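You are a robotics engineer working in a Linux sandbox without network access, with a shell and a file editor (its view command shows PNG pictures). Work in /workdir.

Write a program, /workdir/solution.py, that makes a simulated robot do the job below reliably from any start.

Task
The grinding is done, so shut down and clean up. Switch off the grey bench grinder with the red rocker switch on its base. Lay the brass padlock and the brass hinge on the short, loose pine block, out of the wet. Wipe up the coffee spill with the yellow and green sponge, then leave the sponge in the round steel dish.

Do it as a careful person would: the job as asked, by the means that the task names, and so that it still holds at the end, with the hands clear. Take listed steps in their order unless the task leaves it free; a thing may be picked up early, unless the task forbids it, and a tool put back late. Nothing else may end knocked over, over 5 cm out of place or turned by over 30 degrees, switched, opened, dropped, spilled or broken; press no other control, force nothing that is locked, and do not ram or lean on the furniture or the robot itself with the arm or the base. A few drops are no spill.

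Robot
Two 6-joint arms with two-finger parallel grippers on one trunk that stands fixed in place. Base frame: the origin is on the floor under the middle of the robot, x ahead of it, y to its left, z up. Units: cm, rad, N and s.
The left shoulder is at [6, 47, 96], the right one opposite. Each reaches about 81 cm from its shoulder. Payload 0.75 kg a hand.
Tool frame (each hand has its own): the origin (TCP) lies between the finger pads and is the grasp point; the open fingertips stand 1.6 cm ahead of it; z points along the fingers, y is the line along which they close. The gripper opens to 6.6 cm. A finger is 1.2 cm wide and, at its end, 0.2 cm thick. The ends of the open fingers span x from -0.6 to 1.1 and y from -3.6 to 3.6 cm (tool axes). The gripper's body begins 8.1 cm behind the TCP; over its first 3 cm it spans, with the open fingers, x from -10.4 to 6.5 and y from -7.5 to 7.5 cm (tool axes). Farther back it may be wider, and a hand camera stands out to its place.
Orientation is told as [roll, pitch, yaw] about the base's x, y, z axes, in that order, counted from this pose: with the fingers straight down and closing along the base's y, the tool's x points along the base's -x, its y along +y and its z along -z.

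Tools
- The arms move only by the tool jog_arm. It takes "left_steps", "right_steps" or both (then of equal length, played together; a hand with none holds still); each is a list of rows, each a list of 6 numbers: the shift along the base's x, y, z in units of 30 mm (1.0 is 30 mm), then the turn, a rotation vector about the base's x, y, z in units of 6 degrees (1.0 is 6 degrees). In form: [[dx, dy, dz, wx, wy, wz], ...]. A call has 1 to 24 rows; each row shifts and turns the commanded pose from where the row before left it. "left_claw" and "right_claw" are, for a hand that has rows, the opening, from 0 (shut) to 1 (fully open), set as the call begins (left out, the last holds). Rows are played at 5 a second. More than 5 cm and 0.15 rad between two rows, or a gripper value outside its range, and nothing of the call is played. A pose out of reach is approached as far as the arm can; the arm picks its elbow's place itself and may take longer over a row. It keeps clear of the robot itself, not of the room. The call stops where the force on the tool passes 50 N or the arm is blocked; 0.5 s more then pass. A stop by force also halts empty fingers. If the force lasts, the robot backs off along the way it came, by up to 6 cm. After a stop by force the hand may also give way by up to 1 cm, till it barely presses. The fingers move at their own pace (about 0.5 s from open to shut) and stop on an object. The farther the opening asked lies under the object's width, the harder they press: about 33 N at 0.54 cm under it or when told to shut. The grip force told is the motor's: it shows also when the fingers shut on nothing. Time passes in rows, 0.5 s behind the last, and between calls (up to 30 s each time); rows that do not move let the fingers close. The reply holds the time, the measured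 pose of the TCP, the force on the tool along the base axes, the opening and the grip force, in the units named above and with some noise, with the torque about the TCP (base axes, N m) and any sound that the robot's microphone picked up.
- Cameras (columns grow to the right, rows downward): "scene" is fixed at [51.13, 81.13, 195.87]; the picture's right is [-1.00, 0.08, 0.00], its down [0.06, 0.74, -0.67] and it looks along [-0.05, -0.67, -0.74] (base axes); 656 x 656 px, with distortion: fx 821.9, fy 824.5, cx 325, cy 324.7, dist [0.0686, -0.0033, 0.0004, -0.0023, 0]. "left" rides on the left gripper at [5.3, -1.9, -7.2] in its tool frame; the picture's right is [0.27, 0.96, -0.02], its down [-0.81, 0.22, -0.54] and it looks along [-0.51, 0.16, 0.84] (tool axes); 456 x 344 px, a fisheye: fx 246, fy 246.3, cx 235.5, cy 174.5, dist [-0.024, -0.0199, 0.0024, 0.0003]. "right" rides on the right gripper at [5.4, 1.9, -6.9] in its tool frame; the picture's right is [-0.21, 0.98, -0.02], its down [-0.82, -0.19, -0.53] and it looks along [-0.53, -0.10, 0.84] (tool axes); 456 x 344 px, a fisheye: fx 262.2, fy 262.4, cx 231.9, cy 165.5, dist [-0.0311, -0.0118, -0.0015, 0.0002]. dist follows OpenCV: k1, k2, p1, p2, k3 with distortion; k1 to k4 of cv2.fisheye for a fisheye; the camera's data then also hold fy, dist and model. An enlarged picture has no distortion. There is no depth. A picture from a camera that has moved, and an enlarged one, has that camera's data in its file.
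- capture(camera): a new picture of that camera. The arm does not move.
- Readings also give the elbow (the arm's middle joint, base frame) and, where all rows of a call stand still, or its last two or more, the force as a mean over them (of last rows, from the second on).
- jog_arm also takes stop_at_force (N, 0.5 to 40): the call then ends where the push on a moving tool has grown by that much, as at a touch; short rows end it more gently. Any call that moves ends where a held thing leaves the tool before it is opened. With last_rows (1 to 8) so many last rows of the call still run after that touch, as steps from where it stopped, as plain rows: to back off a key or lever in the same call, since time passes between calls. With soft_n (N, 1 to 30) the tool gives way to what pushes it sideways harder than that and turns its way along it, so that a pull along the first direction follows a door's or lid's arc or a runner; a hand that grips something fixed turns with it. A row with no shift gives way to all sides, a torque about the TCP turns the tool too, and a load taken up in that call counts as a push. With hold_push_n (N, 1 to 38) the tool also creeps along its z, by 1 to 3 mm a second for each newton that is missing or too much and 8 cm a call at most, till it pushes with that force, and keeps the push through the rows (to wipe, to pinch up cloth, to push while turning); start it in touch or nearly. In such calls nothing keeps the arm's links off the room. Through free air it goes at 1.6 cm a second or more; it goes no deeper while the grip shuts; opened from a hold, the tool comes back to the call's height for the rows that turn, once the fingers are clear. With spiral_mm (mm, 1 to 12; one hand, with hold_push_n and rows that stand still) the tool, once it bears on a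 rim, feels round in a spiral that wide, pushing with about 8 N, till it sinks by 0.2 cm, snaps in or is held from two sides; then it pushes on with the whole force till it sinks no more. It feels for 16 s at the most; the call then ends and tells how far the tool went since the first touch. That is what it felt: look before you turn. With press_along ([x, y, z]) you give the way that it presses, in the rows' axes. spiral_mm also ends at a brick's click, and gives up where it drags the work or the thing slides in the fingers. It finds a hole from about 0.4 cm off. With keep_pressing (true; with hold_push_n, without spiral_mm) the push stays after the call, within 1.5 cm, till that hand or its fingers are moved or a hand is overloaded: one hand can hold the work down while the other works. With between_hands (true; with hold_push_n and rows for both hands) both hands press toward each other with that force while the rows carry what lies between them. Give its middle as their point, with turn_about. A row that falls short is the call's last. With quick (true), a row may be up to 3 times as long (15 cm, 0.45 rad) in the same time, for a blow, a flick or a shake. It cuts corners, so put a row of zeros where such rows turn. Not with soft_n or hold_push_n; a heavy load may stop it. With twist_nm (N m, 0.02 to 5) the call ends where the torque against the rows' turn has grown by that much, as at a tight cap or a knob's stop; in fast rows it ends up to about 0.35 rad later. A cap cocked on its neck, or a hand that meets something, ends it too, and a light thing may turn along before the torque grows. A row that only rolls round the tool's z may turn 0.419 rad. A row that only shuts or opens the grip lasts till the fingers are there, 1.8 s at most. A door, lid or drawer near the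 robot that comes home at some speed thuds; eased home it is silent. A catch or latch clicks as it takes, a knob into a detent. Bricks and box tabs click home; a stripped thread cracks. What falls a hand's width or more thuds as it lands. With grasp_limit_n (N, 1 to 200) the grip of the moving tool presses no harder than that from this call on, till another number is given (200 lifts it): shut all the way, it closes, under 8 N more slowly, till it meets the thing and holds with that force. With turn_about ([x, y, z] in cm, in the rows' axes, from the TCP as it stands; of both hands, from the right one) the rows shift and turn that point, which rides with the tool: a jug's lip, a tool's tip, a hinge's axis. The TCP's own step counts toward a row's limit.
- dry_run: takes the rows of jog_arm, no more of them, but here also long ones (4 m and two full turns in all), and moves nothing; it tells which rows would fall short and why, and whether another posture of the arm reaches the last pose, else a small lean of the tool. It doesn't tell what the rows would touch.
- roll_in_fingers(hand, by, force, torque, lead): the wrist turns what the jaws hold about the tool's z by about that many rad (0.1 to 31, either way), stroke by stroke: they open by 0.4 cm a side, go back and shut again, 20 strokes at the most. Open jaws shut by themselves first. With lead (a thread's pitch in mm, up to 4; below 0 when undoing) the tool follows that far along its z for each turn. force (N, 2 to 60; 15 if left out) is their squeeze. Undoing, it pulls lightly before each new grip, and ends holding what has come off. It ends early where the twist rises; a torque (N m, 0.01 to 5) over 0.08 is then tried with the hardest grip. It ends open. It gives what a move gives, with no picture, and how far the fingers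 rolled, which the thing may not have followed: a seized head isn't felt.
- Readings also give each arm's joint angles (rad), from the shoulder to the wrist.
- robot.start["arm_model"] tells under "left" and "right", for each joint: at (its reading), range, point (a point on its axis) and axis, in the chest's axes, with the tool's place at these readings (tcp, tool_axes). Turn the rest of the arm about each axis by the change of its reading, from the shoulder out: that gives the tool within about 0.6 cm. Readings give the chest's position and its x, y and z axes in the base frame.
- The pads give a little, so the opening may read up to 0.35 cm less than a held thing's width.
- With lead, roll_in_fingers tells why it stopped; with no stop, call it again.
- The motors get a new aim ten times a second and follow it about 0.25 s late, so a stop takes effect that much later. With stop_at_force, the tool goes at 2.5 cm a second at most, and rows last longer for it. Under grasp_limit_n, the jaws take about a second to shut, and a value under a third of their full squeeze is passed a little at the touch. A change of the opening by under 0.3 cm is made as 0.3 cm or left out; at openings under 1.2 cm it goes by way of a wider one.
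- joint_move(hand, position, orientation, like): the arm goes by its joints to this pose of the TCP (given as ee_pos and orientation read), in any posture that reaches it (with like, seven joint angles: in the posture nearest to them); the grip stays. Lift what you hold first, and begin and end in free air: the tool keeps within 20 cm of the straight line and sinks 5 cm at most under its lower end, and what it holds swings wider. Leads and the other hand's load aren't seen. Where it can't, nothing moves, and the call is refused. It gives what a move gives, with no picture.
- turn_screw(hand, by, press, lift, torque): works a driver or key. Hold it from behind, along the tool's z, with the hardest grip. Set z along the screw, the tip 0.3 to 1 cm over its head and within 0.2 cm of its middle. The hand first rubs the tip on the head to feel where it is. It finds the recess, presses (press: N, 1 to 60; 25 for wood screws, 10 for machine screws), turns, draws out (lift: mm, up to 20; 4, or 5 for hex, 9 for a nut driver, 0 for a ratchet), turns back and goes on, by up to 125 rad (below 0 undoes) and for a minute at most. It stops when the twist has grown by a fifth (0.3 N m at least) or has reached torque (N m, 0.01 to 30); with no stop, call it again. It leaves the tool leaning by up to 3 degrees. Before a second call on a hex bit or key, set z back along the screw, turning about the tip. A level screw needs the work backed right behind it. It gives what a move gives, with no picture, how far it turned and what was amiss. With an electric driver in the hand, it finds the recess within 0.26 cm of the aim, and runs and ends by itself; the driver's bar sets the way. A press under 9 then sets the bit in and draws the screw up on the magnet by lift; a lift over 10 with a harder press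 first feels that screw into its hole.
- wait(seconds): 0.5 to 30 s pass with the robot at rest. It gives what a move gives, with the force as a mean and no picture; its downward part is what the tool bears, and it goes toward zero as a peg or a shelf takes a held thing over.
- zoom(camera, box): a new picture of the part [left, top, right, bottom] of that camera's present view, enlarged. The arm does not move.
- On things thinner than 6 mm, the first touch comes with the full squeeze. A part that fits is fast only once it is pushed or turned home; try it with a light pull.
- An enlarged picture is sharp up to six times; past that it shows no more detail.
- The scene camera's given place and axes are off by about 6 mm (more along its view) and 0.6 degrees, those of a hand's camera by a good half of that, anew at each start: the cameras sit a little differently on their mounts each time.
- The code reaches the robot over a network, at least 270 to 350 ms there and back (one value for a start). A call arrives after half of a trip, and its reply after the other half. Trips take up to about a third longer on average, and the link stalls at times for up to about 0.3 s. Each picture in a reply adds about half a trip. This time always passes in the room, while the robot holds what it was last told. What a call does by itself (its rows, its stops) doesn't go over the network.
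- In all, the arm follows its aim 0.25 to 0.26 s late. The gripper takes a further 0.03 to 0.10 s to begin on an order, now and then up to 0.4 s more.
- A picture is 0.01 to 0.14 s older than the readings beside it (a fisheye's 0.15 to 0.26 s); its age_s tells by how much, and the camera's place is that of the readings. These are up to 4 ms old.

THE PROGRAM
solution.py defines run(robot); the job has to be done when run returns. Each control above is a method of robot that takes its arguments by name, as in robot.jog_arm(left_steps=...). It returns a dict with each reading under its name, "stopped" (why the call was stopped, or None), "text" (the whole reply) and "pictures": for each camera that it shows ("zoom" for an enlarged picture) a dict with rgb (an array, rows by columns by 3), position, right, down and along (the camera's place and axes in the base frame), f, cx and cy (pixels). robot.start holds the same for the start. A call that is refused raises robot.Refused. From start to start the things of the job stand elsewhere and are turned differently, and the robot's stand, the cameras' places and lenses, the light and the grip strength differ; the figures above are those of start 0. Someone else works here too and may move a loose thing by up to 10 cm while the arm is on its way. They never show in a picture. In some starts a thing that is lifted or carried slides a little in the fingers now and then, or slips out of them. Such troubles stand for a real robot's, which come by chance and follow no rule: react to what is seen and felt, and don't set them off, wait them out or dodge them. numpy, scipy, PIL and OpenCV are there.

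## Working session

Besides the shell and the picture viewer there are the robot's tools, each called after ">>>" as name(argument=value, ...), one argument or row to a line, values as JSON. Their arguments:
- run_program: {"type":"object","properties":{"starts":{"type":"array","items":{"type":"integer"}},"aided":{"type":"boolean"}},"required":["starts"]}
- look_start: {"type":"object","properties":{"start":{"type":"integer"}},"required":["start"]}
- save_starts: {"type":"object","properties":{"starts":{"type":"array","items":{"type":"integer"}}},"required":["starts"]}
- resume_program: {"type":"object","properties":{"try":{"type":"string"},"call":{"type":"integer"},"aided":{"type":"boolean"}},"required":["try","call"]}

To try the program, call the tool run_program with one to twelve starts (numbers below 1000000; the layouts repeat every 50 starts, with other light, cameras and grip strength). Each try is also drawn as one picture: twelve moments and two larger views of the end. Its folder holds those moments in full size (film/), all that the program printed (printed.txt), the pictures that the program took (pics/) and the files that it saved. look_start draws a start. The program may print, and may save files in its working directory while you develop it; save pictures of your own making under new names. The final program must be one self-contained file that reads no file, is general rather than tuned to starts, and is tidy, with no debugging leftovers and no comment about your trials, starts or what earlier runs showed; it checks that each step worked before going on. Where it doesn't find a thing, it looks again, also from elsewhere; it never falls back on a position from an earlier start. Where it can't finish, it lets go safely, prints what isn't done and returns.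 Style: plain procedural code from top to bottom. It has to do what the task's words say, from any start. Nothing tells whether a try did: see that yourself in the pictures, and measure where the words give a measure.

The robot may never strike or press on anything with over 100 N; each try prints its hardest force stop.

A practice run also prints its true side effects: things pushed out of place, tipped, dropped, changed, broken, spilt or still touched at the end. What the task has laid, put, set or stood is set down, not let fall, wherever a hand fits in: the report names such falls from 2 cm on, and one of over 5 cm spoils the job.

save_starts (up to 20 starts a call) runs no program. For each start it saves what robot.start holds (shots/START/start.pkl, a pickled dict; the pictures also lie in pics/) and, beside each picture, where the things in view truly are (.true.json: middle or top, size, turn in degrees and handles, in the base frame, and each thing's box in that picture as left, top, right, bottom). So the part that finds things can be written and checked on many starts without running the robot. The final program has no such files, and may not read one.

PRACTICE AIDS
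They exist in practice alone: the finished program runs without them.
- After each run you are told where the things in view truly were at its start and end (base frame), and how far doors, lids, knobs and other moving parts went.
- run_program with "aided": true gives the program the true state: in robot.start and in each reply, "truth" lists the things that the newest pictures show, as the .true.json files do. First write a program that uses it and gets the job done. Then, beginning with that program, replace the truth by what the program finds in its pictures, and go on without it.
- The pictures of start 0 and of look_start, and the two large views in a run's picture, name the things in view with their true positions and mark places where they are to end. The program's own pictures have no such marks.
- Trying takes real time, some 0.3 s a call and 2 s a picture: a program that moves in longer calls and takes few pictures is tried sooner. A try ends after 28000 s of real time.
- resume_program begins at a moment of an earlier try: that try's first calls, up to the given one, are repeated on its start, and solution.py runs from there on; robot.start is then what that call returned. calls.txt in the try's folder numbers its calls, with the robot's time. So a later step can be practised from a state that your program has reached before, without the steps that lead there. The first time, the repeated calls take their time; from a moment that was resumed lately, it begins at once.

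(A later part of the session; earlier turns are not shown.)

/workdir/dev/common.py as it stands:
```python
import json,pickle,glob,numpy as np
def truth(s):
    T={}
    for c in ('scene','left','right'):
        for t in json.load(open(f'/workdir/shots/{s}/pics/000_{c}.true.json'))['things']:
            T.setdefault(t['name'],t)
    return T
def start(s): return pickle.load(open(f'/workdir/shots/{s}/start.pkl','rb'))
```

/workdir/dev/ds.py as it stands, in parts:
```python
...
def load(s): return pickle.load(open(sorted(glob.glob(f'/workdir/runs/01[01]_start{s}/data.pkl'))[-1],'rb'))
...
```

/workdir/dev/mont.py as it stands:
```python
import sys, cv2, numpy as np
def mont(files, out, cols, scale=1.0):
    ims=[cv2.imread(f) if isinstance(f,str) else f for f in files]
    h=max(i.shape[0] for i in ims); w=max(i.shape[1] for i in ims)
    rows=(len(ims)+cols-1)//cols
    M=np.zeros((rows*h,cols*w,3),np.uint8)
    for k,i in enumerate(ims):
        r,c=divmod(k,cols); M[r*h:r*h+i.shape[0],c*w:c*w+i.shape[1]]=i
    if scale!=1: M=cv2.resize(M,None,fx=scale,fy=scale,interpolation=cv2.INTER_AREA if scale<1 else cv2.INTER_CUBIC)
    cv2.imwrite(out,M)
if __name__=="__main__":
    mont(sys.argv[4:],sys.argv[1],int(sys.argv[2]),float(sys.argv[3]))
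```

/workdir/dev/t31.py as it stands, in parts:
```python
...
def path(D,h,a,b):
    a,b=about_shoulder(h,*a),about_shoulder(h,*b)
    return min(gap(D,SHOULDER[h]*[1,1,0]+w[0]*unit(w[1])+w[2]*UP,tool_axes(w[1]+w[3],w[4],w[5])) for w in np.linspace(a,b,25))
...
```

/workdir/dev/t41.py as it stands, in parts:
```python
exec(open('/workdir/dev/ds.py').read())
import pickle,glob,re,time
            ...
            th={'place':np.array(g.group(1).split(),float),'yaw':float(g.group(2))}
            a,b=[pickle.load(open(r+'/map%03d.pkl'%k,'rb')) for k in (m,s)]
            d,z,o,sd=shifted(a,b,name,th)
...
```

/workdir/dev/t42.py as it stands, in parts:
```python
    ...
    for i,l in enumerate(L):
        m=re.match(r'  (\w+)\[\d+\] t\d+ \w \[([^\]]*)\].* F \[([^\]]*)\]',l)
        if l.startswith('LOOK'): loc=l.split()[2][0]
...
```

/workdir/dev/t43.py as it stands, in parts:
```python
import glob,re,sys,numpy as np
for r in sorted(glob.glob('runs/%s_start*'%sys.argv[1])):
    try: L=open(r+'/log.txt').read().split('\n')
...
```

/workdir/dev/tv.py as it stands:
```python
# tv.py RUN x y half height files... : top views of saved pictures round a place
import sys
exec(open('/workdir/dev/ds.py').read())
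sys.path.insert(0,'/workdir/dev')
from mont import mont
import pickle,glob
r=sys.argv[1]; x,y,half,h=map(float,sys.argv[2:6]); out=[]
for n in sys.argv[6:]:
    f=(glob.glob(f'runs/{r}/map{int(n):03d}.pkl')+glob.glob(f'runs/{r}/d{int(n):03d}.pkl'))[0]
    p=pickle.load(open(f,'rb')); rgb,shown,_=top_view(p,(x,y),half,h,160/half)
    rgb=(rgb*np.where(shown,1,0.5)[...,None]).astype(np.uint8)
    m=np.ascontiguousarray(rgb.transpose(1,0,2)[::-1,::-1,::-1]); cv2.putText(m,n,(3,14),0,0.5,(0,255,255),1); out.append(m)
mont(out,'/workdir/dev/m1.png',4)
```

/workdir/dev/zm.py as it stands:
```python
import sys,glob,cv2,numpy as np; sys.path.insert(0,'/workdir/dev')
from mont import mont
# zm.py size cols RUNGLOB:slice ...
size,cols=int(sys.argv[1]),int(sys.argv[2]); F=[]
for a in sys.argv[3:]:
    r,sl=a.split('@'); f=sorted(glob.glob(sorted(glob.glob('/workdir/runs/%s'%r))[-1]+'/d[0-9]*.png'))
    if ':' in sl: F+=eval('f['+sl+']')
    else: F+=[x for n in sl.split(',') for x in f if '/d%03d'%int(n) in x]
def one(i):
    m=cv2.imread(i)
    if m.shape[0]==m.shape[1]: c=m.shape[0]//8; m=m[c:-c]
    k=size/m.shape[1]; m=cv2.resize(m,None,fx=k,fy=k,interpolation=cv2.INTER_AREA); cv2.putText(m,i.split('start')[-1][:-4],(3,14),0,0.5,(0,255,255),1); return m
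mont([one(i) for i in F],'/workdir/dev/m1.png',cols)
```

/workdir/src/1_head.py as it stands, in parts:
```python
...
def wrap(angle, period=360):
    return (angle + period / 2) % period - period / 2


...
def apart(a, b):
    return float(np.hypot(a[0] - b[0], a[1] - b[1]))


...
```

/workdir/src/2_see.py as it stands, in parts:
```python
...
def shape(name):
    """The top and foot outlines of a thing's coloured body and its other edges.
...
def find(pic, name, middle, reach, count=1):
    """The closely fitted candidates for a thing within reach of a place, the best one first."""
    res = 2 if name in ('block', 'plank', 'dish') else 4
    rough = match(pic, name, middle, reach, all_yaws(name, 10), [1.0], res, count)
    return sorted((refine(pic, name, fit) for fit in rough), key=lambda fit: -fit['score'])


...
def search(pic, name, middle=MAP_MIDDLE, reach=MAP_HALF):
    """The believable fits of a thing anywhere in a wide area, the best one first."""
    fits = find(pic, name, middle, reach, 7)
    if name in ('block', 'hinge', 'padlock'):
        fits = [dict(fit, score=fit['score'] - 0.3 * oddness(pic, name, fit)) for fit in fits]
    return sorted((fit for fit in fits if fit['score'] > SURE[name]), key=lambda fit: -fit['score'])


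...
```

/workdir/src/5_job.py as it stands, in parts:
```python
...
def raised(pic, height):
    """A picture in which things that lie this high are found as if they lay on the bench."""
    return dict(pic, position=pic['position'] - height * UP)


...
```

>>> run_program(
  starts=[9,13,14,16,17,20,22,26],
)

```text
start 9: the program ran to its end; ended at 387 s after 226 calls; force stops 0; side effects: none; picture: runs/037_start9/film.png
truly, at the start (base frame, cm): bench grinder switch middle [79.6, -29.7, 89.6], turned to 7.0 degrees (shut -7.0, open 7.0); padlock middle [52.9, 25.3, 87.6], turned -99.0 degrees; pine block middle [44.9, 11.4, 89.0], turned -6.0 degrees; hinge middle [41.7, 21.2, 87.2], turned -123.0 degrees; sponge middle [41.3, -33.4, 88.5]; steel parts dish middle [66.6, -16.8, 89.1], turned 95.0 degrees; sanding block middle [61.2, 8.7, 88.3], turned -5.0 degrees; bench charger plug middle [60.7, 1.2, 87.5], turned -97.0 degrees; thick screw middle [61.8, 28.2, 87.2], turned -28.0 degrees; bench battery charger middle [66.0, 19.8, 89.3], turned -87.0 degrees; thick screw middle [56.0, 36.7, 87.2], turned 5.0 degrees; thick screw middle [53.0, 40.9, 87.2], turned -42.0 degrees; driver chuck middle [63.6, 36.9, 105.8], turned to 0.0 degrees (shut 0.0, open 360.0)
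truly, at the end (base frame, cm): bench grinder switch middle [79.6, -29.7, 89.7], turned to -7.0 degrees (shut -7.0, open 7.0); padlock middle [47.8, 10.4, 92.0], turned 172.0 degrees; pine block middle [43.9, 11.5, 89.0], turned -5.0 degrees; hinge middle [38.5, 11.9, 91.6], turned 176.0 degrees; sponge middle [66.4, -16.6, 88.9]; steel parts dish middle [66.4, -16.7, 89.1], turned 97.0 degrees
truly, parts that move: bench grinder switch turns from -7 (shut) to 7 (open) degrees: 7 at the start, -7 to 7 on the way, -7 at the end; driver chuck turns from 0 (shut) to 360 (open) degrees: 0 at the start, 0 to 0 on the way, 0 at the end; bench grinder wheels turns from 0 (shut) to 180 (open) degrees: 554874 at the start, 554874 to 1.10024e+06 on the way, 1.10024e+06 at the end; driver pack gauge button slides from 0 (shut) to 2 (open) mm: -0 at the start, -0 to -0 on the way, -0 at the end; driver trigger slides from 0 (shut) to 7 (open) mm: -0 at the start, -0 to -0 on the way, -0 at the end
P0.00 l:pad T1 P1.02 H0.64 l:hin T1 H1.15 |1.4/1 3.5/0 4.2/3 r:spo LEFT(wipe 3.8 8N) LEFT(wipe 3.7 10N) LEFT(wipe 3.9 7N) LEFT(wipe 3.8 8N) wet0 T1 g0.17 g0.06 g0.02 wet0 wet0 P1.02 H1.15 All done.

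start 13: the program ran to its end; ended at 391 s after 237 calls; force stops 0; side effects: none; picture: runs/037_start13/film.png
truly, at the start (base frame, cm): bench grinder switch middle [84.2, -27.1, 87.8], turned to 7.0 degrees (shut -7.0, open 7.0); padlock middle [43.4, 14.9, 85.8], turned -73.0 degrees; pine block middle [31.0, 2.9, 87.2], turned 3.0 degrees; hinge middle [33.3, 18.7, 85.4], turned 21.0 degrees; sponge middle [42.9, -34.4, 86.6]; steel parts dish middle [65.8, -23.5, 87.2], turned -14.0 degrees; sanding block middle [58.3, 6.8, 86.5], turned 6.0 degrees; bench charger plug middle [60.0, -1.2, 85.7], turned -78.0 degrees; thick screw middle [48.4, 31.3, 85.4], turned -16.0 degrees; bench battery charger middle [60.8, 18.6, 87.5], turned -76.0 degrees; thick screw middle [49.2, 33.7, 85.4], turned -48.0 degrees; thick screw middle [55.5, 29.3, 85.4], turned 41.0 degrees; driver chuck middle [59.3, 36.2, 104.0], turned to 0.0 degrees (shut 0.0, open 360.0)
truly, at the end (base frame, cm): bench grinder switch middle [84.2, -27.1, 87.8], turned to -7.0 degrees (shut -7.0, open 7.0); padlock middle [35.4, 2.2, 90.2], turned -177.0 degrees; pine block middle [31.0, 2.9, 87.2], turned 3.0 degrees; hinge middle [28.7, 3.3, 89.8], turned 4.0 degrees; sponge middle [65.7, -23.1, 87.0]; steel parts dish middle [65.7, -22.8, 87.2], turned -6.0 degrees; steel plate middle [36.4, 47.0, 85.4], turned -41.0 degrees
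truly, parts that move: bench grinder switch turns from -7 (shut) to 7 (open) degrees: 7 at the start, -7 to 7 on the way, -7 at the end; driver chuck turns from 0 (shut) to 360 (open) degrees: 0 at the start, 0 to 0 on the way, 0 at the end; bench grinder wheels turns from 0 (shut) to 180 (open) degrees: 569969 at the start, 569969 to 1.44534e+06 on the way, 1.44534e+06 at the end; driver trigger slides from 0 (shut) to 7 (open) mm: -0 at the start, -0 to -0 on the way, -0 at the end; right started screw slides from 0 (shut) to 22 (open) mm: 0 at the start, 0 to 0 on the way, 0 at the end; middle started screw slides from 0 (shut) to 22 (open) mm: 0 at the start, 0 to 0 on the way, 0 at the end; driver pack gauge button slides from 0 (shut) to 2 (open) mm: -0 at the start, -0 to -0 on the way, -0 at the end
dish1 P0.00 l:pad T1 P1.00 H0.55 l:hin T1 H1.13 |3.1/0 4.1/0 LEFT(grip_sponge 3.7 7N) r:spo LEFT(rise 3.8 6N) LEFT(rise 3.8 6N) LEFT(rise 3.6 7N) LEFT(rise 3.8 6N) LEFT(wipe 3.8 7N) wet0 T1 g0.00 wet0 wet0 P0.99 H1.13 All done.

start 14: the program ran to its end; ended at 347 s after 211 calls; force stops 0; side effects: none; picture: runs/037_start14/film.png
truly, at the start (base frame, cm): bench grinder switch middle [78.7, -31.6, 89.2], turned to 7.0 degrees (shut -7.0, open 7.0); padlock middle [50.6, 23.6, 87.2], turned 78.0 degrees; pine block middle [37.2, 16.7, 88.6], turned 142.0 degrees; hinge middle [34.3, 30.4, 86.7], turned -88.0 degrees; sponge middle [54.4, -34.2, 88.0]; steel parts dish middle [63.6, -13.8, 88.6], turned 156.0 degrees; sanding block middle [55.5, 4.8, 87.9], turned 27.0 degrees; bench charger plug middle [64.6, -4.7, 87.1], turned -88.0 degrees; thick screw middle [50.5, 34.6, 86.7], turned -38.0 degrees; thick screw middle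 [59.3, 27.0, 86.7], turned 67.0 degrees; driver chuck middle [62.6, 32.2, 105.4], turned to 0.0 degrees (shut 0.0, open 360.0); bench battery charger middle [63.5, 17.4, 88.9], turned -86.0 degrees
truly, at the end (base frame, cm): bench grinder switch middle [78.7, -31.6, 89.2], turned to -7.0 degrees (shut -7.0, open 7.0); padlock middle [41.0, 15.1, 91.6], turned -37.0 degrees; pine block middle [36.7, 17.1, 88.6], turned 142.0 degrees; hinge middle [34.4, 19.4, 91.1], turned 144.0 degrees; sponge middle [63.8, -13.9, 88.4]; steel parts dish middle [63.7, -13.7, 88.6], turned 156.0 degrees
truly, parts that move: bench grinder switch turns from -7 (shut) to 7 (open) degrees: 7 at the start, -7 to 7 on the way, -7 at the end; driver chuck turns from 0 (shut) to 360 (open) degrees: 0 at the start, 0 to 0 on the way, 0 at the end; bench grinder wheels turns from 0 (shut) to 180 (open) degrees: 536690 at the start, 536690 to 1.10366e+06 on the way, 1.10366e+06 at the end; driver trigger slides from 0 (shut) to 7 (open) mm: -0 at the start, -0 to -0 on the way, -0 at the end; right started screw slides from 0 (shut) to 22 (open) mm: 0 at the start, 0 to 0 on the way, 0 at the end; middle started screw slides from 0 (shut) to 22 (open) mm: 0 at the start, 0 to 0 on the way, 0 at the end; middle workbench drawer slides from 0 (shut) to 515 (open) mm: 0 at the start, 0 to 0 on the way, 0 at the end
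P0.38 l:pad T1 P1.08 H0.00 l:hin T1 H1.09 |2.5/-3 3.9/-1 r:spo wet0 T1 g0.01 wet0 wet0 P1.00 H1.10 All done.

start 16: the program ran to its end; ended at 391 s after 241 calls; force stops 0; side effects: none; picture: runs/037_start16/film.png
truly, at the start (base frame, cm): bench grinder switch middle [84.5, -29.7, 88.5], turned to 7.0 degrees (shut -7.0, open 7.0); padlock middle [36.7, 16.5, 86.4], turned -110.0 degrees; pine block middle [35.1, 3.0, 87.9], turned 129.0 degrees; hinge middle [40.6, 25.5, 86.1], turned 100.0 degrees; sponge middle [55.0, -45.1, 87.3]; steel parts dish middle [69.3, -22.8, 87.9], turned 163.0 degrees; sanding block middle [59.2, 4.6, 87.2], turned 5.0 degrees; bench charger plug middle [60.6, -0.1, 86.4], turned -82.0 degrees; steel plate middle [32.7, 36.1, 86.1], turned -78.0 degrees; thick screw middle [46.9, 32.6, 86.0], turned -98.0 degrees; bench battery charger middle [61.8, 16.4, 88.2], turned -77.0 degrees; thick screw middle [55.5, 27.7, 86.0], turned 29.0 degrees; thick screw middle [53.2, 32.8, 86.0], turned -10.0 degrees; driver chuck middle [59.4, 34.9, 104.7], turned to 0.0 degrees (shut 0.0, open 360.0)
truly, at the end (base frame, cm): bench grinder switch middle [84.5, -29.7, 88.5], turned to -7.0 degrees (shut -7.0, open 7.0); padlock middle [37.7, -1.1, 90.8], turned 137.0 degrees; pine block middle [35.5, 2.7, 87.9], turned 129.0 degrees; hinge middle [36.0, 2.9, 90.5], turned -49.0 degrees; sponge middle [68.6, -22.3, 87.7]; steel parts dish middle [68.5, -22.1, 87.9], turned 176.0 degrees; steel plate middle [32.7, 36.1, 86.1], turned -78.0 degrees
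truly, parts that move: bench grinder switch turns from -7 (shut) to 7 (open) degrees: 7 at the start, -7 to 7 on the way, -7 at the end; driver chuck turns from 0 (shut) to 360 (open) degrees: 0 at the start, 0 to 0 on the way, 0 at the end; bench grinder wheels turns from 0 (shut) to 180 (open) degrees: 543724 at the start, 543724 to 1.28257e+06 on the way, 1.28257e+06 at the end; right started screw slides from 0 (shut) to 22 (open) mm: 0 at the start, 0 to 0 on the way, 0 at the end; driver trigger slides from 0 (shut) to 7 (open) mm: -0 at the start, -0 to -0 on the way, -0 at the end
dish1 P0.38 l:pad T1 P0.97 H0.00 l:hin T1 H1.02 |2.0/1 3.4/0 3.7/3 LEFT(grip_sponge 3.5 9N) r:spo LEFT(wipe 3.6 13N) wet0 T1 g0.00 wet0 wet0 P0.82 H1.03 All done.

start 17: the program ran to its end; ended at 390 s after 235 calls; force stops 0; side effects: none; picture: runs/037_start17/film.png
truly, at the start (base frame, cm): bench grinder switch middle [80.1, -19.8, 89.5], turned to 7.0 degrees (shut -7.0, open 7.0); padlock middle [33.2, 34.9, 87.5], turned -101.0 degrees; pine block middle [42.9, 8.3, 89.0], turned -89.0 degrees; hinge middle [27.3, 20.6, 87.1], turned -14.0 degrees; sponge middle [35.1, -19.7, 88.4]; steel parts dish middle [62.9, -11.7, 89.0], turned 0.0 degrees; sanding block middle [56.7, 15.8, 88.3], turned 2.0 degrees; thick screw middle [47.7, 35.3, 87.1], turned -13.0 degrees; bench battery charger middle [60.0, 27.5, 89.3], turned -80.0 degrees; bench charger plug middle [64.5, 4.6, 87.5], turned -65.0 degrees
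truly, at the end (base frame, cm): bench grinder switch middle [80.1, -19.8, 89.6], turned to -7.0 degrees (shut -7.0, open 7.0); padlock middle [43.8, 3.4, 91.9], turned -90.0 degrees; pine block middle [42.9, 7.7, 89.0], turned -89.0 degrees; hinge middle [43.2, 9.7, 91.5], turned -89.0 degrees; sponge middle [57.5, -6.3, 88.8]; steel parts dish middle [57.2, -6.4, 89.0], turned 2.0 degrees
truly, parts that move: bench grinder switch turns from -7 (shut) to 7 (open) degrees: 7 at the start, -7 to 7 on the way, -7 at the end; bench grinder wheels turns from 0 (shut) to 180 (open) degrees: 648869 at the start, 648869 to 1.75777e+06 on the way, 1.75777e+06 at the end; right started screw slides from 0 (shut) to 22 (open) mm: 0 at the start, 0 to 0 on the way, 0 at the end; driver chuck turns from 0 (shut) to 360 (open) degrees: 0 at the start, 0 to 0 on the way, 0 at the end; middle started screw slides from 0 (shut) to 22 (open) mm: 0 at the start, 0 to 0 on the way, 0 at the end; driver trigger slides from 0 (shut) to 7 (open) mm: -0 at the start, -0 to -0 on the way, -0 at the end; driver pack gauge button slides from 0 (shut) to 2 (open) mm: -0 at the start, -0 to -0 on the way, -0 at the end
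dish0 dish1 P0.41 l:pad T1 P0.93 H0.53 l:hin T1 H1.04 |2.0/-2 3.8/1 r:spo wet0 T1 g0.00 wet0 wet0 P0.93 H1.04 All done.

start 20: the program ran to its end; ended at 439 s after 260 calls; force stops 0; side effects: none; picture: runs/037_start20/film.png
truly, at the start (base frame, cm): bench grinder switch middle [83.1, -23.6, 87.9], turned to 7.0 degrees (shut -7.0, open 7.0); padlock middle [46.0, 26.0, 85.9], turned -58.0 degrees; pine block middle [34.8, 7.3, 87.3], turned 144.0 degrees; hinge middle [31.4, 30.2, 85.5], turned 154.0 degrees; sponge middle [38.9, -19.4, 86.8]; steel parts dish middle [66.3, -13.8, 87.4], turned 74.0 degrees; sanding block middle [54.7, 12.3, 86.6], turned -16.0 degrees; thick screw middle [49.1, 35.0, 85.5], turned 19.0 degrees; bench charger plug middle [61.9, 3.8, 85.8], turned -87.0 degrees; bench battery charger middle [62.2, 23.3, 87.6], turned -79.0 degrees; steel plate middle [35.8, 44.4, 85.5], turned -84.0 degrees; thick screw middle [47.8, 40.7, 85.5], turned -32.0 degrees; thick screw middle [59.6, 34.0, 85.5], turned 10.0 degrees; driver chuck middle [65.0, 42.8, 104.1], turned to 0.0 degrees (shut 0.0, open 360.0)
truly, at the end (base frame, cm): bench grinder switch middle [83.1, -23.6, 88.0], turned to -7.0 degrees (shut -7.0, open 7.0); padlock middle [37.7, 4.1, 90.3], turned 143.0 degrees; pine block middle [34.8, 7.2, 87.3], turned 144.0 degrees; hinge middle [33.1, 9.5, 89.9], turned -35.0 degrees; sponge middle [57.7, -15.6, 87.2]; steel parts dish middle [57.7, -15.8, 87.4], turned 79.0 degrees; steel plate middle [35.8, 44.4, 85.5], turned -84.0 degrees
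truly, parts that move: bench grinder switch turns from -7 (shut) to 7 (open) degrees: 7 at the start, -7 to 7 on the way, -7 at the end; driver chuck turns from 0 (shut) to 360 (open) degrees: 0 at the start, 0 to 0 on the way, 0 at the end; bench grinder wheels turns from 0 (shut) to 180 (open) degrees: 551786 at the start, 551786 to 1.34802e+06 on the way, 1.34802e+06 at the end; driver pack gauge button slides from 0 (shut) to 2 (open) mm: -0 at the start, -0 to -0 on the way, -0 at the end; right started screw slides from 0 (shut) to 22 (open) mm: 0 at the start, 0 to 0 on the way, 0 at the end; driver trigger slides from 0 (shut) to 7 (open) mm: -0 at the start, -0 to -0 on the way, -0 at the end
dish1 P0.00 l:pad T1 P0.90 H0.00 l:hin T1 H0.73 HAND H0.93 |2.5/-1 3.9/4 r:spo wet27 wet0 T1 g0.00 wet0 wet0 P0.91 H0.73 HAND H0.93 All done.

start 22: the program ran to its end; ended at 574 s after 301 calls; force stops 1, the hardest at 50 N; side effects: none; picture: runs/037_start22/film.png
truly, at the start (base frame, cm): bench grinder switch middle [76.8, -25.2, 89.7], turned to 7.0 degrees (shut -7.0, open 7.0); padlock middle [36.9, 34.4, 87.7], turned -37.0 degrees; pine block middle [32.0, 5.0, 89.1], turned -46.0 degrees; hinge middle [38.5, 24.4, 87.3], turned 176.0 degrees; sponge middle [38.8, -37.5, 88.6]; steel parts dish middle [57.3, -20.7, 89.2], turned -104.0 degrees; sanding block middle [53.8, 10.6, 88.4], turned 2.0 degrees; bench charger plug middle [53.4, 5.1, 87.6], turned -91.0 degrees; thick screw middle [49.5, 29.1, 87.2], turned -9.0 degrees; bench battery charger middle [57.2, 22.3, 89.4], turned -80.0 degrees; thick screw middle [49.4, 33.2, 87.2], turned -3.0 degrees; steel plate middle [31.2, 44.6, 87.3], turned -58.0 degrees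; thick screw middle [45.8, 41.7, 87.2], turned -73.0 degrees
truly, at the end (base frame, cm): bench grinder switch middle [76.8, -25.2, 89.7], turned to -7.0 degrees (shut -7.0, open 7.0); padlock middle [33.4, 0.5, 92.1], turned 133.0 degrees; pine block middle [32.0, 5.0, 89.1], turned -46.0 degrees; hinge middle [30.9, 6.1, 91.7], turned -46.0 degrees; sponge middle [57.3, -20.5, 89.0]; steel parts dish middle [57.3, -20.7, 89.2], turned -104.0 degrees; steel plate middle [31.2, 44.6, 87.3], turned -58.0 degrees
truly, parts that move: bench grinder switch turns from -7 (shut) to 7 (open) degrees: 7 at the start, -7 to 7 on the way, -7 at the end; bench grinder wheels turns from 0 (shut) to 180 (open) degrees: 538749 at the start, 538749 to 1.08241e+06 on the way, 1.08241e+06 at the end; right started screw slides from 0 (shut) to 22 (open) mm: 0 at the start, 0 to 0 on the way, 0 at the end; driver chuck turns from 0 (shut) to 360 (open) degrees: 0 at the start, 0 to 0 on the way, 0 at the end; driver trigger slides from 0 (shut) to 7 (open) mm: -0 at the start, -0 to -0 on the way, -0 at the end; middle started screw slides from 0 (shut) to 22 (open) mm: 0 at the start, 0 to 0 on the way, 0 at the end; left started screw slides from 0 (shut) to 22 (open) mm: 0 at the start, 0 to 0 on the way, 0 at the end; kitchen scale tare button slides from 0 (shut) to 2 (open) mm: -0 at the start, -0 to -0 on the way, -0 at the end
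P0.00 STOP in creep t88 l [34.98 33.8   0.91] r31.8 ylS [52.6 30.  -0.2] W33.7 F [-2. -1.  6.] gap 5.98 2.4 ['stops so far: 1, the hardest at 50 N', 'stopped in row 3 (left hand): the force on the tool passed its limit at 50 N (the readings are from after the stop); the commanded pose is now the measured one']
l:pad LEFT(put 0.0 23N) P0.00 HAND P0.36 SEARCH l:pad FAIL P0.00 SEARCH l:pad T1 P1.04 H0.00 l:hin T1 H1.01 |1.5/0 3.6/2 r:spo wet0 T1 g0.00 wet0 wet0 P1.04 H1.01 All done.

start 26: the program ran to its end; ended at 800 s after 461 calls; force stops 0; side effects: none; picture: runs/037_start26/film.png
truly, at the start (base frame, cm): bench grinder switch middle [85.8, 32.0, 88.4], turned to 7.0 degrees (shut -7.0, open 7.0); padlock middle [46.7, 81.8, 86.3], turned -54.0 degrees; pine block middle [36.7, 66.7, 87.8], turned -174.0 degrees; hinge middle [32.0, 87.4, 85.9], turned 170.0 degrees; sponge middle [64.8, 22.3, 87.2]; steel parts dish middle [73.1, 40.7, 87.8], turned -32.0 degrees
truly, at the end (base frame, cm): bench grinder switch middle [85.8, 32.0, 88.4], turned to -7.0 degrees (shut -7.0, open 7.0); padlock middle [40.3, 67.8, 90.7], turned 4.0 degrees; pine block middle [36.1, 66.7, 87.8], turned -175.0 degrees; hinge middle [31.2, 66.4, 90.3], turned -175.0 degrees; sponge middle [72.2, 39.5, 87.6]; steel parts dish middle [72.1, 39.8, 87.8], turned -41.0 degrees
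truly, parts that move: bench grinder switch turns from -7 (shut) to 7 (open) degrees: 7 at the start, -7 to 7 on the way, -7 at the end; bench grinder wheels turns from 0 (shut) to 180 (open) degrees: 555388 at the start, 555388 to 1.36858e+06 on the way, 1.36858e+06 at the end; driver chuck turns from 0 (shut) to 360 (open) degrees: 0 at the start, 0 to 0 on the way, 0 at the end; driver trigger slides from 0 (shut) to 7 (open) mm: -0 at the start, -0 to -0 on the way, -0 at the end; driver pack gauge button slides from 0 (shut) to 2 (open) mm: -0 at the start, -0 to -0 on the way, -0 at the end
dish1 P0.40 l:pad T1 P0.71 HAND P0.59 SEARCH P0.72 HAND P0.73 H0.42 l:hin T1 H1.08 |1.9/-4 3.8/-1 LEFT(grip_sponge 3.6 8N) l:spo wet15 wet0 T1 g0.03 wet0 wet0 SEARCH P0.73 HAND P0.48 SEARCH P0.72 HAND P0.67 SEARCH P0.75 HAND P0.49 SEARCH P0.73 HAND P0.69 SEARCH P0.75 HAND P0.67 H1.08 Not done: lay the padlock on the block
```

```bash
cd /workdir; awk '/lies_on_block padlock/{c++} c>=1&&c<=3' runs/037_start22/log.txt | sed "s/\['stops so far[^]]*\]//" | cut -c1-150 | grep -vE "search_bench\[|park\[|rise\[" | awk '!/^LOOK.* 2[12]\.[0-9]* *\] r2/' | head -64
```

```text
> lies_on_block padlock -> False
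  hover_over[25] t62 l [30.59 30.69  9.41] r29.5 ylS [50.3 30.7  0.6] W35.5 F [-6. 10. -4.] gap 6.6 0.0 
LOOK 7 True err [-0.4  1.7  1.4] [-1.82  0.33 -0.36] t62 l [28.78 31.02  9.05] r27.8 ylS [51.6 29.3  1.7] W35.5 F [-6. 10. -4.] gap 6.6 0.0 
> spot padlock -> {pla=[35.2 34.  86. ] yaw=52.70 siz=1.02 sco=0.95}
  hover_over[4] t65 l [33.97 33.04  5.22] r31.3 ylS [52.2 29.8  0.6] W35.1 F [ 1. -2.  6.] gap 6.6 0.0 
  hover_over[3] t67 l [34.39 32.68  5.53] r31.8 ylS [52.9 30.  -0.1] W35.7 F [-8.  9. -2.] gap 6.6 0.0 
LOOK 8 True err [-0.5  1.4  1.5] [-1.63  0.47 -0.5 ] t67 l [34.58 32.81  5.4 ] r31.9 ylS [53.1 30.  -0.4] W35.7 F [-8.  9. -2.] gap 6.6 0.0 
> spot padlock -> {pla=[35.1 33.9 86. ] yaw=52.70 siz=1.04 sco=1.11}
> hover_over left padlock -> ((0,0),30)
  grip_brass[3] t70 l [34.59 32.8   5.41] r31.9 ylS [53.4 30.  -0.5] W35.7 F [-9.  9. -2.] gap 5.92 0.0 
  grip_brass[5] t72 l [34.86 34.04  2.61] r31.6 ylS [52.9 29.9 -0.1] W34.1 F [ 1. -2.  7.] gap 5.92 0.2 
  grip_brass[3] t73 l [35.3  33.97  2.37] r32.1 ylS [52.7 29.9  0.2] W34.4 F [-10.   7.   2.] gap 5.92 0.0 
LOOK 9 True err [-0.5  1.2  1.6] [-1.64  0.45 -0.53] t73 l [35.29 33.96  2.34] r32.1 ylS [52.8 30.1  0. ] W34.4 F [-10.   7.   2.] gap 5.92 0.0 
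  creep[3] t76 l [35.16 33.89  2.04] r32.0 ylS [52.4 30.3 -0.2] W34.1 F [ 2. -1.  6.] gap 5.92 0.0 
  creep[2] t77 l [35.   33.87  1.65] r31.8 ylS [52.8 29.9  0. ] W34.0 F [ 1. -3.  7.] gap 5.92 0.0 
  creep[2] t78 l [35.07 33.94  1.35] r31.9 ylS [53.  30.2  0.2] W34.0 F [ 2. -1.  6.] gap 5.92 0.1 
  creep[2] t80 l [34.94 33.84  0.96] r31.8 ylS [52.8 30.   0. ] W33.8 F [-2.  1.  5.] gap 5.92 0.0 
  creep[2] t81 l [34.98 33.81  0.91] r31.8 ylS [52.6 30.   0. ] W33.8 F [-6. -2. 12.] gap 5.95 1.5 
  creep[2] t82 l [35.   33.78  0.88] r31.9 ylS [52.4 30.  -0.1] W33.8 F [-5. -6. 20.] gap 5.98 3.1 
  creep[2] t84 l [35.02 33.78  0.87] r31.9 ylS [52.3 30.  -0.1] W33.8 F [-9. -8. 26.] gap 6.02 3.7 
  creep[2] t85 l [35.04 33.75  0.87] r31.9 ylS [52.3 30.  -0.2] W33.8 F [-16.  -2.  31.] gap 6.05 5.3 
  creep[2] t86 l [35.06 33.79  0.87] r31.9 ylS [52.4 30.  -0.3] W33.7 F [-16.  -7.  41.] gap 6.09 6.1 
  creep[3] t88 l [34.98 33.8   0.91] r31.8 ylS [52.6 30.  -0.2] W33.7 F [-2. -1.  6.] gap 5.98 2.4 
> creep ended [-0.08 -0.08  0.63] clicks 1
  grip_brass[3] t90 l [34.97 33.84  0.92] r31.8 ylS [52.6 30.1 -0.1] W33.7 F [-4.  3.  3.] gap 4.05 33.4 
> pick left padlock -> {gri=(0,0) lea=30 hei=0.92 hom=([35.  33.8 86.9],arr3)}
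> pose_on_block left padlock -> ([34.4  2.4 86. ],224.00,30)
  put[32] t96 l [37.25 27.52  8.14] r36.8 ylS [11.4 28.5 -1. ] W35.7 F [1. 1. 0.] gap 0.0 23.4 
  put[24] t101 l [34.56  2.6   6.6 ] r52.8 ylS [-135.9   29.8   -2. ] W56.4 F [-15.  17.  -3.] gap 0.0 23.2 
  put[3] t103 l [34.41  2.41  7.1 ] r52.9 ylS [-136.2   30.1   -0.2] W56.1 F [ 21. -20.   2.] gap 0.0 23.7 
> put left padlock block -> None
SURVEY 11
> take_stock -> {spo={pla=[ 37.9 -38.3  86. ] yaw=168.70 siz=1.02 sco=1.51} dis={pla=[ 56.9 -21.   86. ] yaw=0 siz=1.02 sco=1.40} blo={pla=[31.  5. 86
  look_over[11] t120 l [27.52 10.27 12.88] r42.6 ylS [-59.3  14.9  -0.4] W45.5 F [-8. 12. -3.] gap 6.6 0.0 
LOOK 12 True err [-0.3  1.4  0.7] [-1.44  0.61  0.24] t120 l [27.73 10.43 13.65] r42.5 ylS [-60.2  14.5  -0.5] W45.5 F [-8. 12. -3.] gap 6.6 0.0 
> lies_on_block padlock -> False
> search_bench -> [8]
  hover_over[31] t175 l [40.03 24.62  8.34] r40.7 ylS [100.8  30.9   0.9] W53.4 F [-16.  14.  -4.] gap 6.6 0.1 
LOOK 21 True err [-1.1  1.8  0.6] [-0.97 -0.09 -0.31] t175 l [40.17 23.66  7.51] r41.4 ylS [101.6  31.6   2.8] W53.4 F [-16.  14.  -4.] gap 6.6 0.1 
> spot padlock -> {pla=[40.2 28.7 86. ] yaw=278.70 siz=1.06 sco=0.62}
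> hover_over left padlock -> None
> pick left padlock -> None
SURVEY 22
> take_stock -> {spo={pla=[ 37.9 -38.3  86. ] yaw=168.70 siz=1.02 sco=1.51} dis={pla=[ 56.9 -21.   86. ] yaw=0 siz=1.02 sco=1.40} blo={pla=[31.  5. 86
> lies_on_block padlock -> False
> search_bench -> [8]
  hover_over[31] t243 l [39.87 24.71  8.52] r40.5 ylS [99.1 30.6  0.9] W53.1 F [-16.  14.  -4.] gap 6.6 0.2 
LOOK 31 True err [-1.2  1.7  0.6] [-1.03 -0.05 -0.31] t243 l [39.95 23.78  7.74] r41.1 ylS [99.8 31.2  2.8] W53.1 F [-16.  14.  -4.] gap 6.6 0.2 
> spot padlock -> {pla=[40.2 28.8 86. ] yaw=278.70 siz=1.06 sco=0.62}
  hover_over[3] t246 l [39.67 24.56  8.82] r40.5 ylS [99.1 30.1  0.2] W52.0 F [ 17. -14.   1.] gap 6.6 0.0 
LOOK 32 True err [-1.   1.9  0.9] [-1.01 -0.   -0.31] t246 l [39.7  24.61  8.82] r40.5 ylS [99.4 30.3  0.3] W52.0 F [ 17. -14.   1.] gap 6.6 0.0 
> spot padlock -> {pla=[40.2 28.8 86. ] yaw=278.70 siz=1.06 sco=0.68}
  hover_over[3] t249 l [40.41 27.39  5.53] r39.6 ylS [98.7 30.2  0.1] W49.6 F [ 14. -14.  -1.] gap 6.6 0.0 
LOOK 33 True err [-1.1  1.7  1.1] [-1.04  0.1  -0.39] t249 l [40.38 27.49  5.45] r39.5 ylS [99.  30.  -0.1] W49.6 F [ 14. -14.  -1.] gap 6.6 0.0 
> spot padlock -> {pla=[40.2 28.9 86. ] yaw=278.70 siz=1.06 sco=0.65}
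> hover_over left padlock -> ((0,180),30)
  grip_brass[3] t252 l [40.38 27.58  5.41] r39.5 ylS [98.7 30.  -0.2] W49.4 F [ 15. -14.  -0.] gap 5.92 0.1 
  grip_brass[5] t254 l [40.04 28.64  2.66] r38.7 ylS [98.7 29.9 -0.1] W47.8 F [ 2. -2.  6.] gap 5.92 0.0 
  grip_brass[2] t256 l [40.24 29.06  2.45] r38.7 ylS [98.9 30.1  0.3] W47.8 F [-4.  2.  3.] gap 5.92 0.0 
LOOK 34 True err [-1.1  1.6  1.1] [-1.03  0.08 -0.45] t256 l [40.24 29.04  2.39] r38.7 ylS [99.  30.1  0.3] W47.8 F [-4.  2.  3.] gap 5.92 0.0 
  creep[3] t258 l [40.49 28.7   2.27] r39.0 ylS [98.6 29.7 -0.6] W47.8 F [-12.  10.   1.] gap 5.92 0.1 
  creep[2] t260 l [40.34 28.61  2.02] r39.0 ylS [98.7 29.7  0.1] W47.9 F [-8.  7.  0.] gap 5.92 0.1 
  creep[3] t261 l [40.1  28.76  1.67] r38.7 ylS [98.8 30.1  0.2] W47.6 F [ 3. -2.  6.] gap 5.92 0.0 
  creep[3] t262 l [40.46 28.62  1.44] r39.1 ylS [98.7 29.9 -0.3] W47.8 F [-6.  5.  2.] gap 5.92 0.1 
```

```bash
cd /workdir && cat > dev/cat2.py <<'E'
import cv2,numpy as np
a=cv2.imread('dev/m2.png');b=cv2.imread('dev/m1.png');w=max(a.shape[1],b.shape[1])
cv2.imwrite('dev/m1.png',np.vstack([cv2.copyMakeBorder(x,0,0,0,w-x.shape[1],0) for x in (a,b)]))
E
grep -E "SURVEY|LOOK" runs/037_start26/log.txt | sed -n 8,16p | cut -c1-20 | tr '\n' ' '; grep -E "SURVEY" runs/037_start16/log.txt | tr '\n' ' '; ls runs/037_start16/*_z.png | tr '\n' ' '; grep -E "pose_on_block|spot (hinge|padlock)|> pick" runs/037_start16/log.txt;  python3 dev/zm.py 320 4 '037_start22@9,10,21,34' ; cp dev/m1.png dev/m2.png; python3 dev/tv.py 037_start22 37 30 12 1 1 11 21 34; python3 dev/cat2.py
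```

```text
LOOK 10 True err [ 1 LOOK 11 True err [ 1 LOOK 12 True err [ 1 LOOK 14 True err [ 1 SURVEY 18 LOOK 19 True err [ 1 LOOK 20 True err [-1 LOOK 21 True err [-0 LOOK 22 True err [ 0 SURVEY 1 SURVEY 9 SURVEY 18 SURVEY 27 SURVEY 43 runs/037_start16/d007_z.png runs/037_start16/d008_z.png runs/037_start16/d013_z.png runs/037_start16/d016_z.png runs/037_start16/d017_z.png runs/037_start16/d022_z.png runs/037_start16/d025_z.png runs/037_start16/d026_z.png runs/037_start16/d039_z.png runs/037_start16/d042_z.png > spot padlock -> {pla=[35.3 19.8 86. ] yaw=340.00 siz=0.96 sco=0.95}
> spot padlock -> {pla=[35.3 19.8 86. ] yaw=338.70 siz=0.94 sco=1.09}
> pick left padlock -> {gri=(0,0) lea=30 hei=0.93 hom=([35.4 19.7 86.9],arr3)}
> pose_on_block left padlock -> ([37.8  2.7 86. ],233.70,30)
> spot hinge -> {pla=[40.8 27.3 86. ] yaw=10.00 siz=1.06 sco=1.35}
> spot hinge -> {pla=[40.8 27.2 86. ] yaw=10.00 siz=1.08 sco=1.41}
> pick left hinge -> {gri=(0,0) lea=25 hei=1.07 hom=([40.9 27.2 87.1],arr3)}
> pose_on_block left hinge -> ([33.5  7.4 86. ],218.70,25)
> pick right sponge -> {gri=(-1.47,0) lea=20 hei=1.20 hom=([ 56.6 -44.3  87.2],arr3)}
```

View /workdir/dev/m1.png

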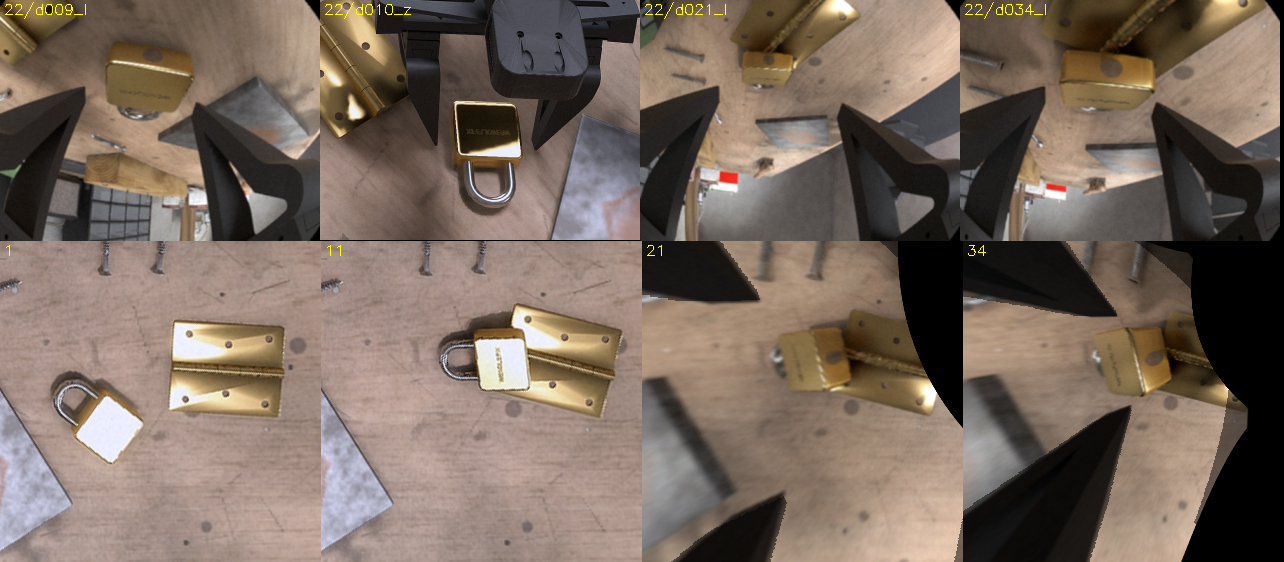

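```bash
cd /workdir && awk '/pick left hinge/{c++} c==1' runs/037_start16/log.txt | cut -c1-120 | head -26; grep -m1 take_stock runs/037_start16/log.txt | grep -o "blo={[^}]*}"; grep -m1 take_stock runs/037_start26/log.txt | grep -o "blo={[^}]*}"; python3 dev/zm.py 320 4 '037_start16@17,22,25,26' '037_start26@16,17,19,29' ; cp dev/m1.png dev/m2.png; python3 dev/tv.py 037_start26 37 66 11 5.9 18 19 28 29; python3 dev/cat2.py
```

```text
> pick left hinge -> {gri=(0,0) lea=25 hei=1.07 hom=([40.9 27.2 87.1],arr3)}
> pose_on_block left hinge -> ([33.5  7.4 86. ],218.70,25)
  rise[7] t179 l [40.07 27.63  6.85] r39.2 ylS [10.3 22.2  2.1] W40.0 F [ -0.   1. -11.] gap 0.6 32.6 
  put[27] t186 l [33.46  7.65  7.33] r48.0 ylS [-141.2   25.3   -3.1] W55.3 F [-17.  18.  -5.] gap 0.6 33.3 
LOOK 23 False err [-3.  0.  3.] [-0.76  2.59  0.83] t186 l [33.46  7.65  7.33] r48.0 ylS [-141.2   25.3   -3.1] W55.3 F 
SCENE 24
> target_stayed left hinge block -> True
  set_down[3] t190 l [33.46  7.31  7.13] r48.3 ylS [-141.8   25.3   -0.4] W54.7 F [ 20. -19.   0.] gap 0.6 33.3 
  set_down[2] t191 l [33.46  7.39  7.23] r48.2 ylS [-141.    24.6    0. ] W54.4 F [ 17. -18.  -1.] gap 0.6 32.8 
  creep[3] t193 l [33.34  7.39  6.86] r48.1 ylS [-141.4   25.1    0. ] W54.3 F [-5.  4.  1.] gap 0.6 32.8 
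  creep[2] t194 l [33.57  7.6   6.5 ] r48.1 ylS [-141.4   25.    -0.2] W54.3 F [-2.  3.  1.] gap 0.6 33.3 
  creep[2] t195 l [33.39  7.24  6.44] r48.3 ylS [-141.7   24.8    0.2] W54.3 F [2. 1. 4.] gap 0.6 33.5 
  creep[2] t196 l [33.45  7.34  6.1 ] r48.2 ylS [-141.2   24.9    0.1] W54.1 F [ 5. -4.  6.] gap 0.6 33.4 
  creep[2] t198 l [33.53  7.43  5.86] r48.2 ylS [-141.1   24.9    0.2] W54.0 F [ 4. -4.  5.] gap 0.6 32.9 
  creep[3] t199 l [33.41  7.3   5.67] r48.2 ylS [-141.    25.4    0. ] W54.0 F [-12.  14.  -1.] gap 0.6 33.2 
  creep[3] t200 l [33.42  7.38  5.37] r48.2 ylS [-141.7   25.3   -0.1] W54.0 F [-5.  6.  3.] gap 0.6 32.9 
  creep[2] t202 l [33.51  7.33  5.26] r48.3 ylS [-141.4   24.7    0. ] W54.0 F [ 1. -0.  6.] gap 0.6 32.9 
  creep[2] t203 l [33.53  7.31  5.15] r48.3 ylS [-140.8   25.4    0.4] W53.8 F [ 13. -13.  15.] gap 0.6 33.3 
  creep[3] t204 l [33.53  7.31  5.15] r48.3 ylS [-141.3   24.7    0.4] W53.9 F [-13.  14.   4.] gap 0.6 33.3 
> creep ended [ 0.07 -0.07 -0.32] clicks 1
> set_down left hinge -> True
  let_go[3] t206 l [33.47  7.3   5.16] r48.3 ylS [-141.6   24.8    0.3] W53.9 F [-15.  16.   3.] gap 2.37 0.1 
  let_go[6] t208 l [33.72  7.55  7.67] r48.2 ylS [-141.4   24.4   -0.5] W54.8 F [ -2.   1. -10.] gap 2.39 0.1 
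  rise[3] t210 l [33.79  7.44 11.13] r48.3 ylS [-141.2   24.4   -0.5] W56.1 F [ -2.   2. -10.] gap 2.39 0.0 
> put left hinge block -> None
  park[12] t213 l [ 8.84 20.62 23.27] r26.5 ylS [-84.4  -2.    1.8] W46.1 F [  2. -12.   3.] gap 2.39 0.1 
blo={pla=[35.   5.4 86. ] yaw=128.70 siz=1.02 sco=1.38}
blo={pla=[36.2 66.8 86. ] yaw=4.70 siz=1.00 sco=1.13}
```

View /workdir/dev/m1.png

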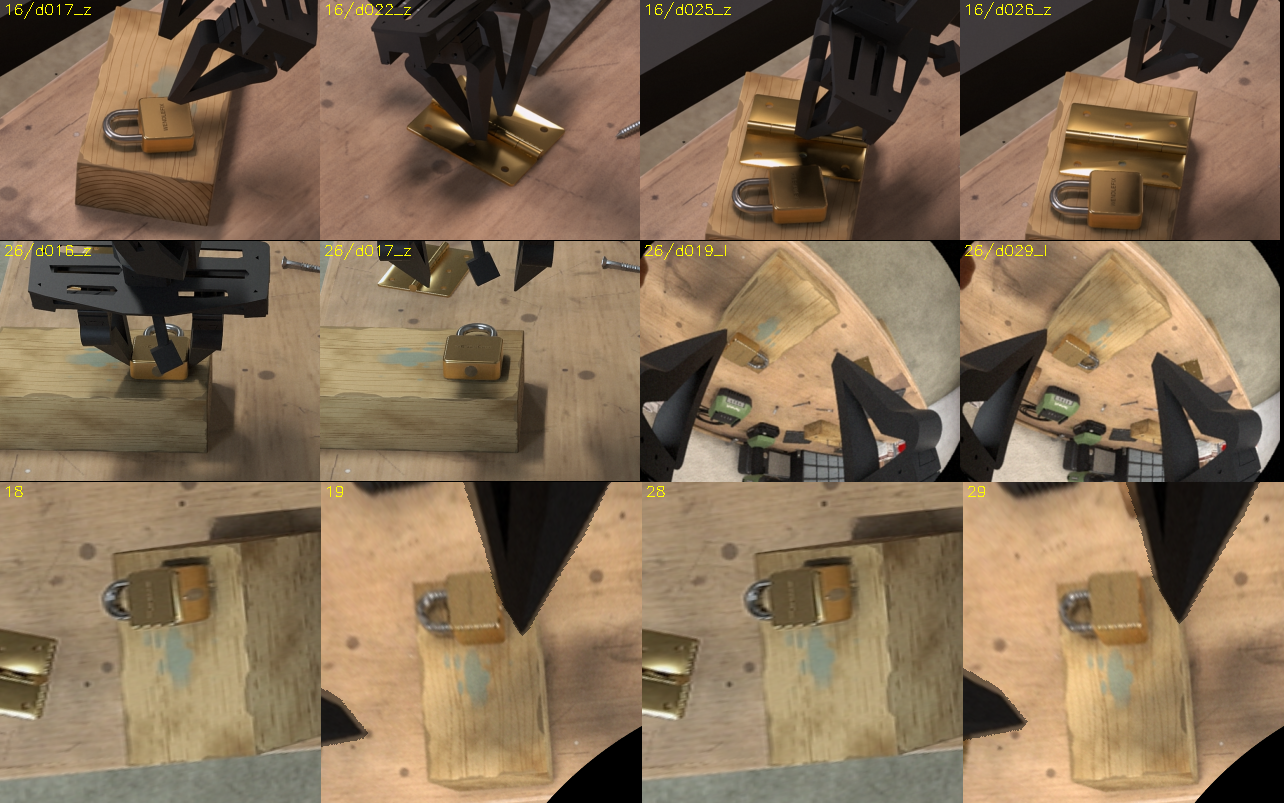

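```bash
cd /workdir && cat > dev/t44.py <<'E'
exec(open('/workdir/dev/ds.py').read())
import pickle,glob,re,sys
sys.path.insert(0,'/workdir/dev')
from mont import mont
res={'T':[],'F':[]}; ims=[]
for r in sorted(glob.glob('runs/%s_start*'%sys.argv[1])):
    try: L=open(r+'/log.txt').read().split('\n')
    except: continue
    for i,l in enumerate(L):
        if l.startswith('LOOK'): loc=l.split()[2][0]; n=int(l.split()[1])
        if l.startswith('> pose_on_block'): plan=np.array(re.search(r'\[([^\]]*)\]',l).group(1).split(),float); yaw=float(l.split(',')[1])
        if l.startswith('> pick'): y0=float(re.search(r'ylS \[ *(\S+)',L[i-1]).group(1)) if 'ylS' in L[i-1] else 0
        if l.startswith('> target_stayed'): ok='True' in l
        if l.startswith('> set_down') and 'sponge' not in l and ok:
            name=l.split()[3]; m=int(next(x for x in L[i:] if x.startswith('SURVEY')).split()[1])
            f=find(raised(pickle.load(open(r+'/map%03d.pkl'%m,'rb')),4.4),name,plan,4,2)[0]
            res[loc].append('%s%s %.1f(%d)'%(r.split('start')[1],name[0],apart(f['place'],plan),wrap(yaw-y0)))
            if loc=='F':
                im=cv2.resize(cv2.imread(glob.glob(r+'/d%03d_?.png'%n)[0]),None,fx=.5,fy=.5,interpolation=cv2.INTER_AREA); cv2.putText(im,res[loc][-1],(3,14),0,0.5,(0,255,255),1); ims.append(im)
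for k in res: print(k,' '.join(res[k]))
if ims: mont(ims,'/workdir/dev/m1.png',6)
E
python3 dev/t44.py '03[4-7]'
```

```text
T 15p 0.3(-87) 15h 0.2(-2) 21p 0.2(68) 21h 0.2(40) 28p 0.4(57) 28h 0.7(38) 35h 0.6(-11) 83p 0.6(-74) 83h 0.9(-6) 15p 0.4(-87) 15h 0.3(-2) 18p 0.5(-167) 18h 0.8(143) 54h 0.1(69) 6p 0.5(-100) 6h 0.1(-9) 83h 0.9(-6) 85p 0.1(77) 85h 0.9(-12) 10h 1.0(94) 11p 0.4(-49) 11h 0.1(-115) 12p 0.4(21) 12h 0.8(177) 3p 0.3(-61) 5p 0.5(8) 8p 0.4(-59) 8h 0.5(12) 9h 0.8(-60) 13p 0.6(-104) 14p 0.3(-115) 16p 0.5(-104) 17p 0.6(13) 17h 0.2(-74) 20p 0.1(-160) 22p 0.1(125) 22h 0.1(153) 26p 0.4(60) 26h 0.5(16) 9h 1.1(-28)
F 35p 1.0(47) 68p 0.8(-172) 68h 0.6(144) 54p 0.5(-31) 83p 0.8(-75) 10p 0.8(56) 5h 0.8(-56) 7p 0.9(-102) 7h 0.1(157) 9p 1.2(-87) 13h 0.5(-19) 14h 1.1(-129) 16h 1.7(-150) 20h 1.6(169) 9p 1.1(-88)
```

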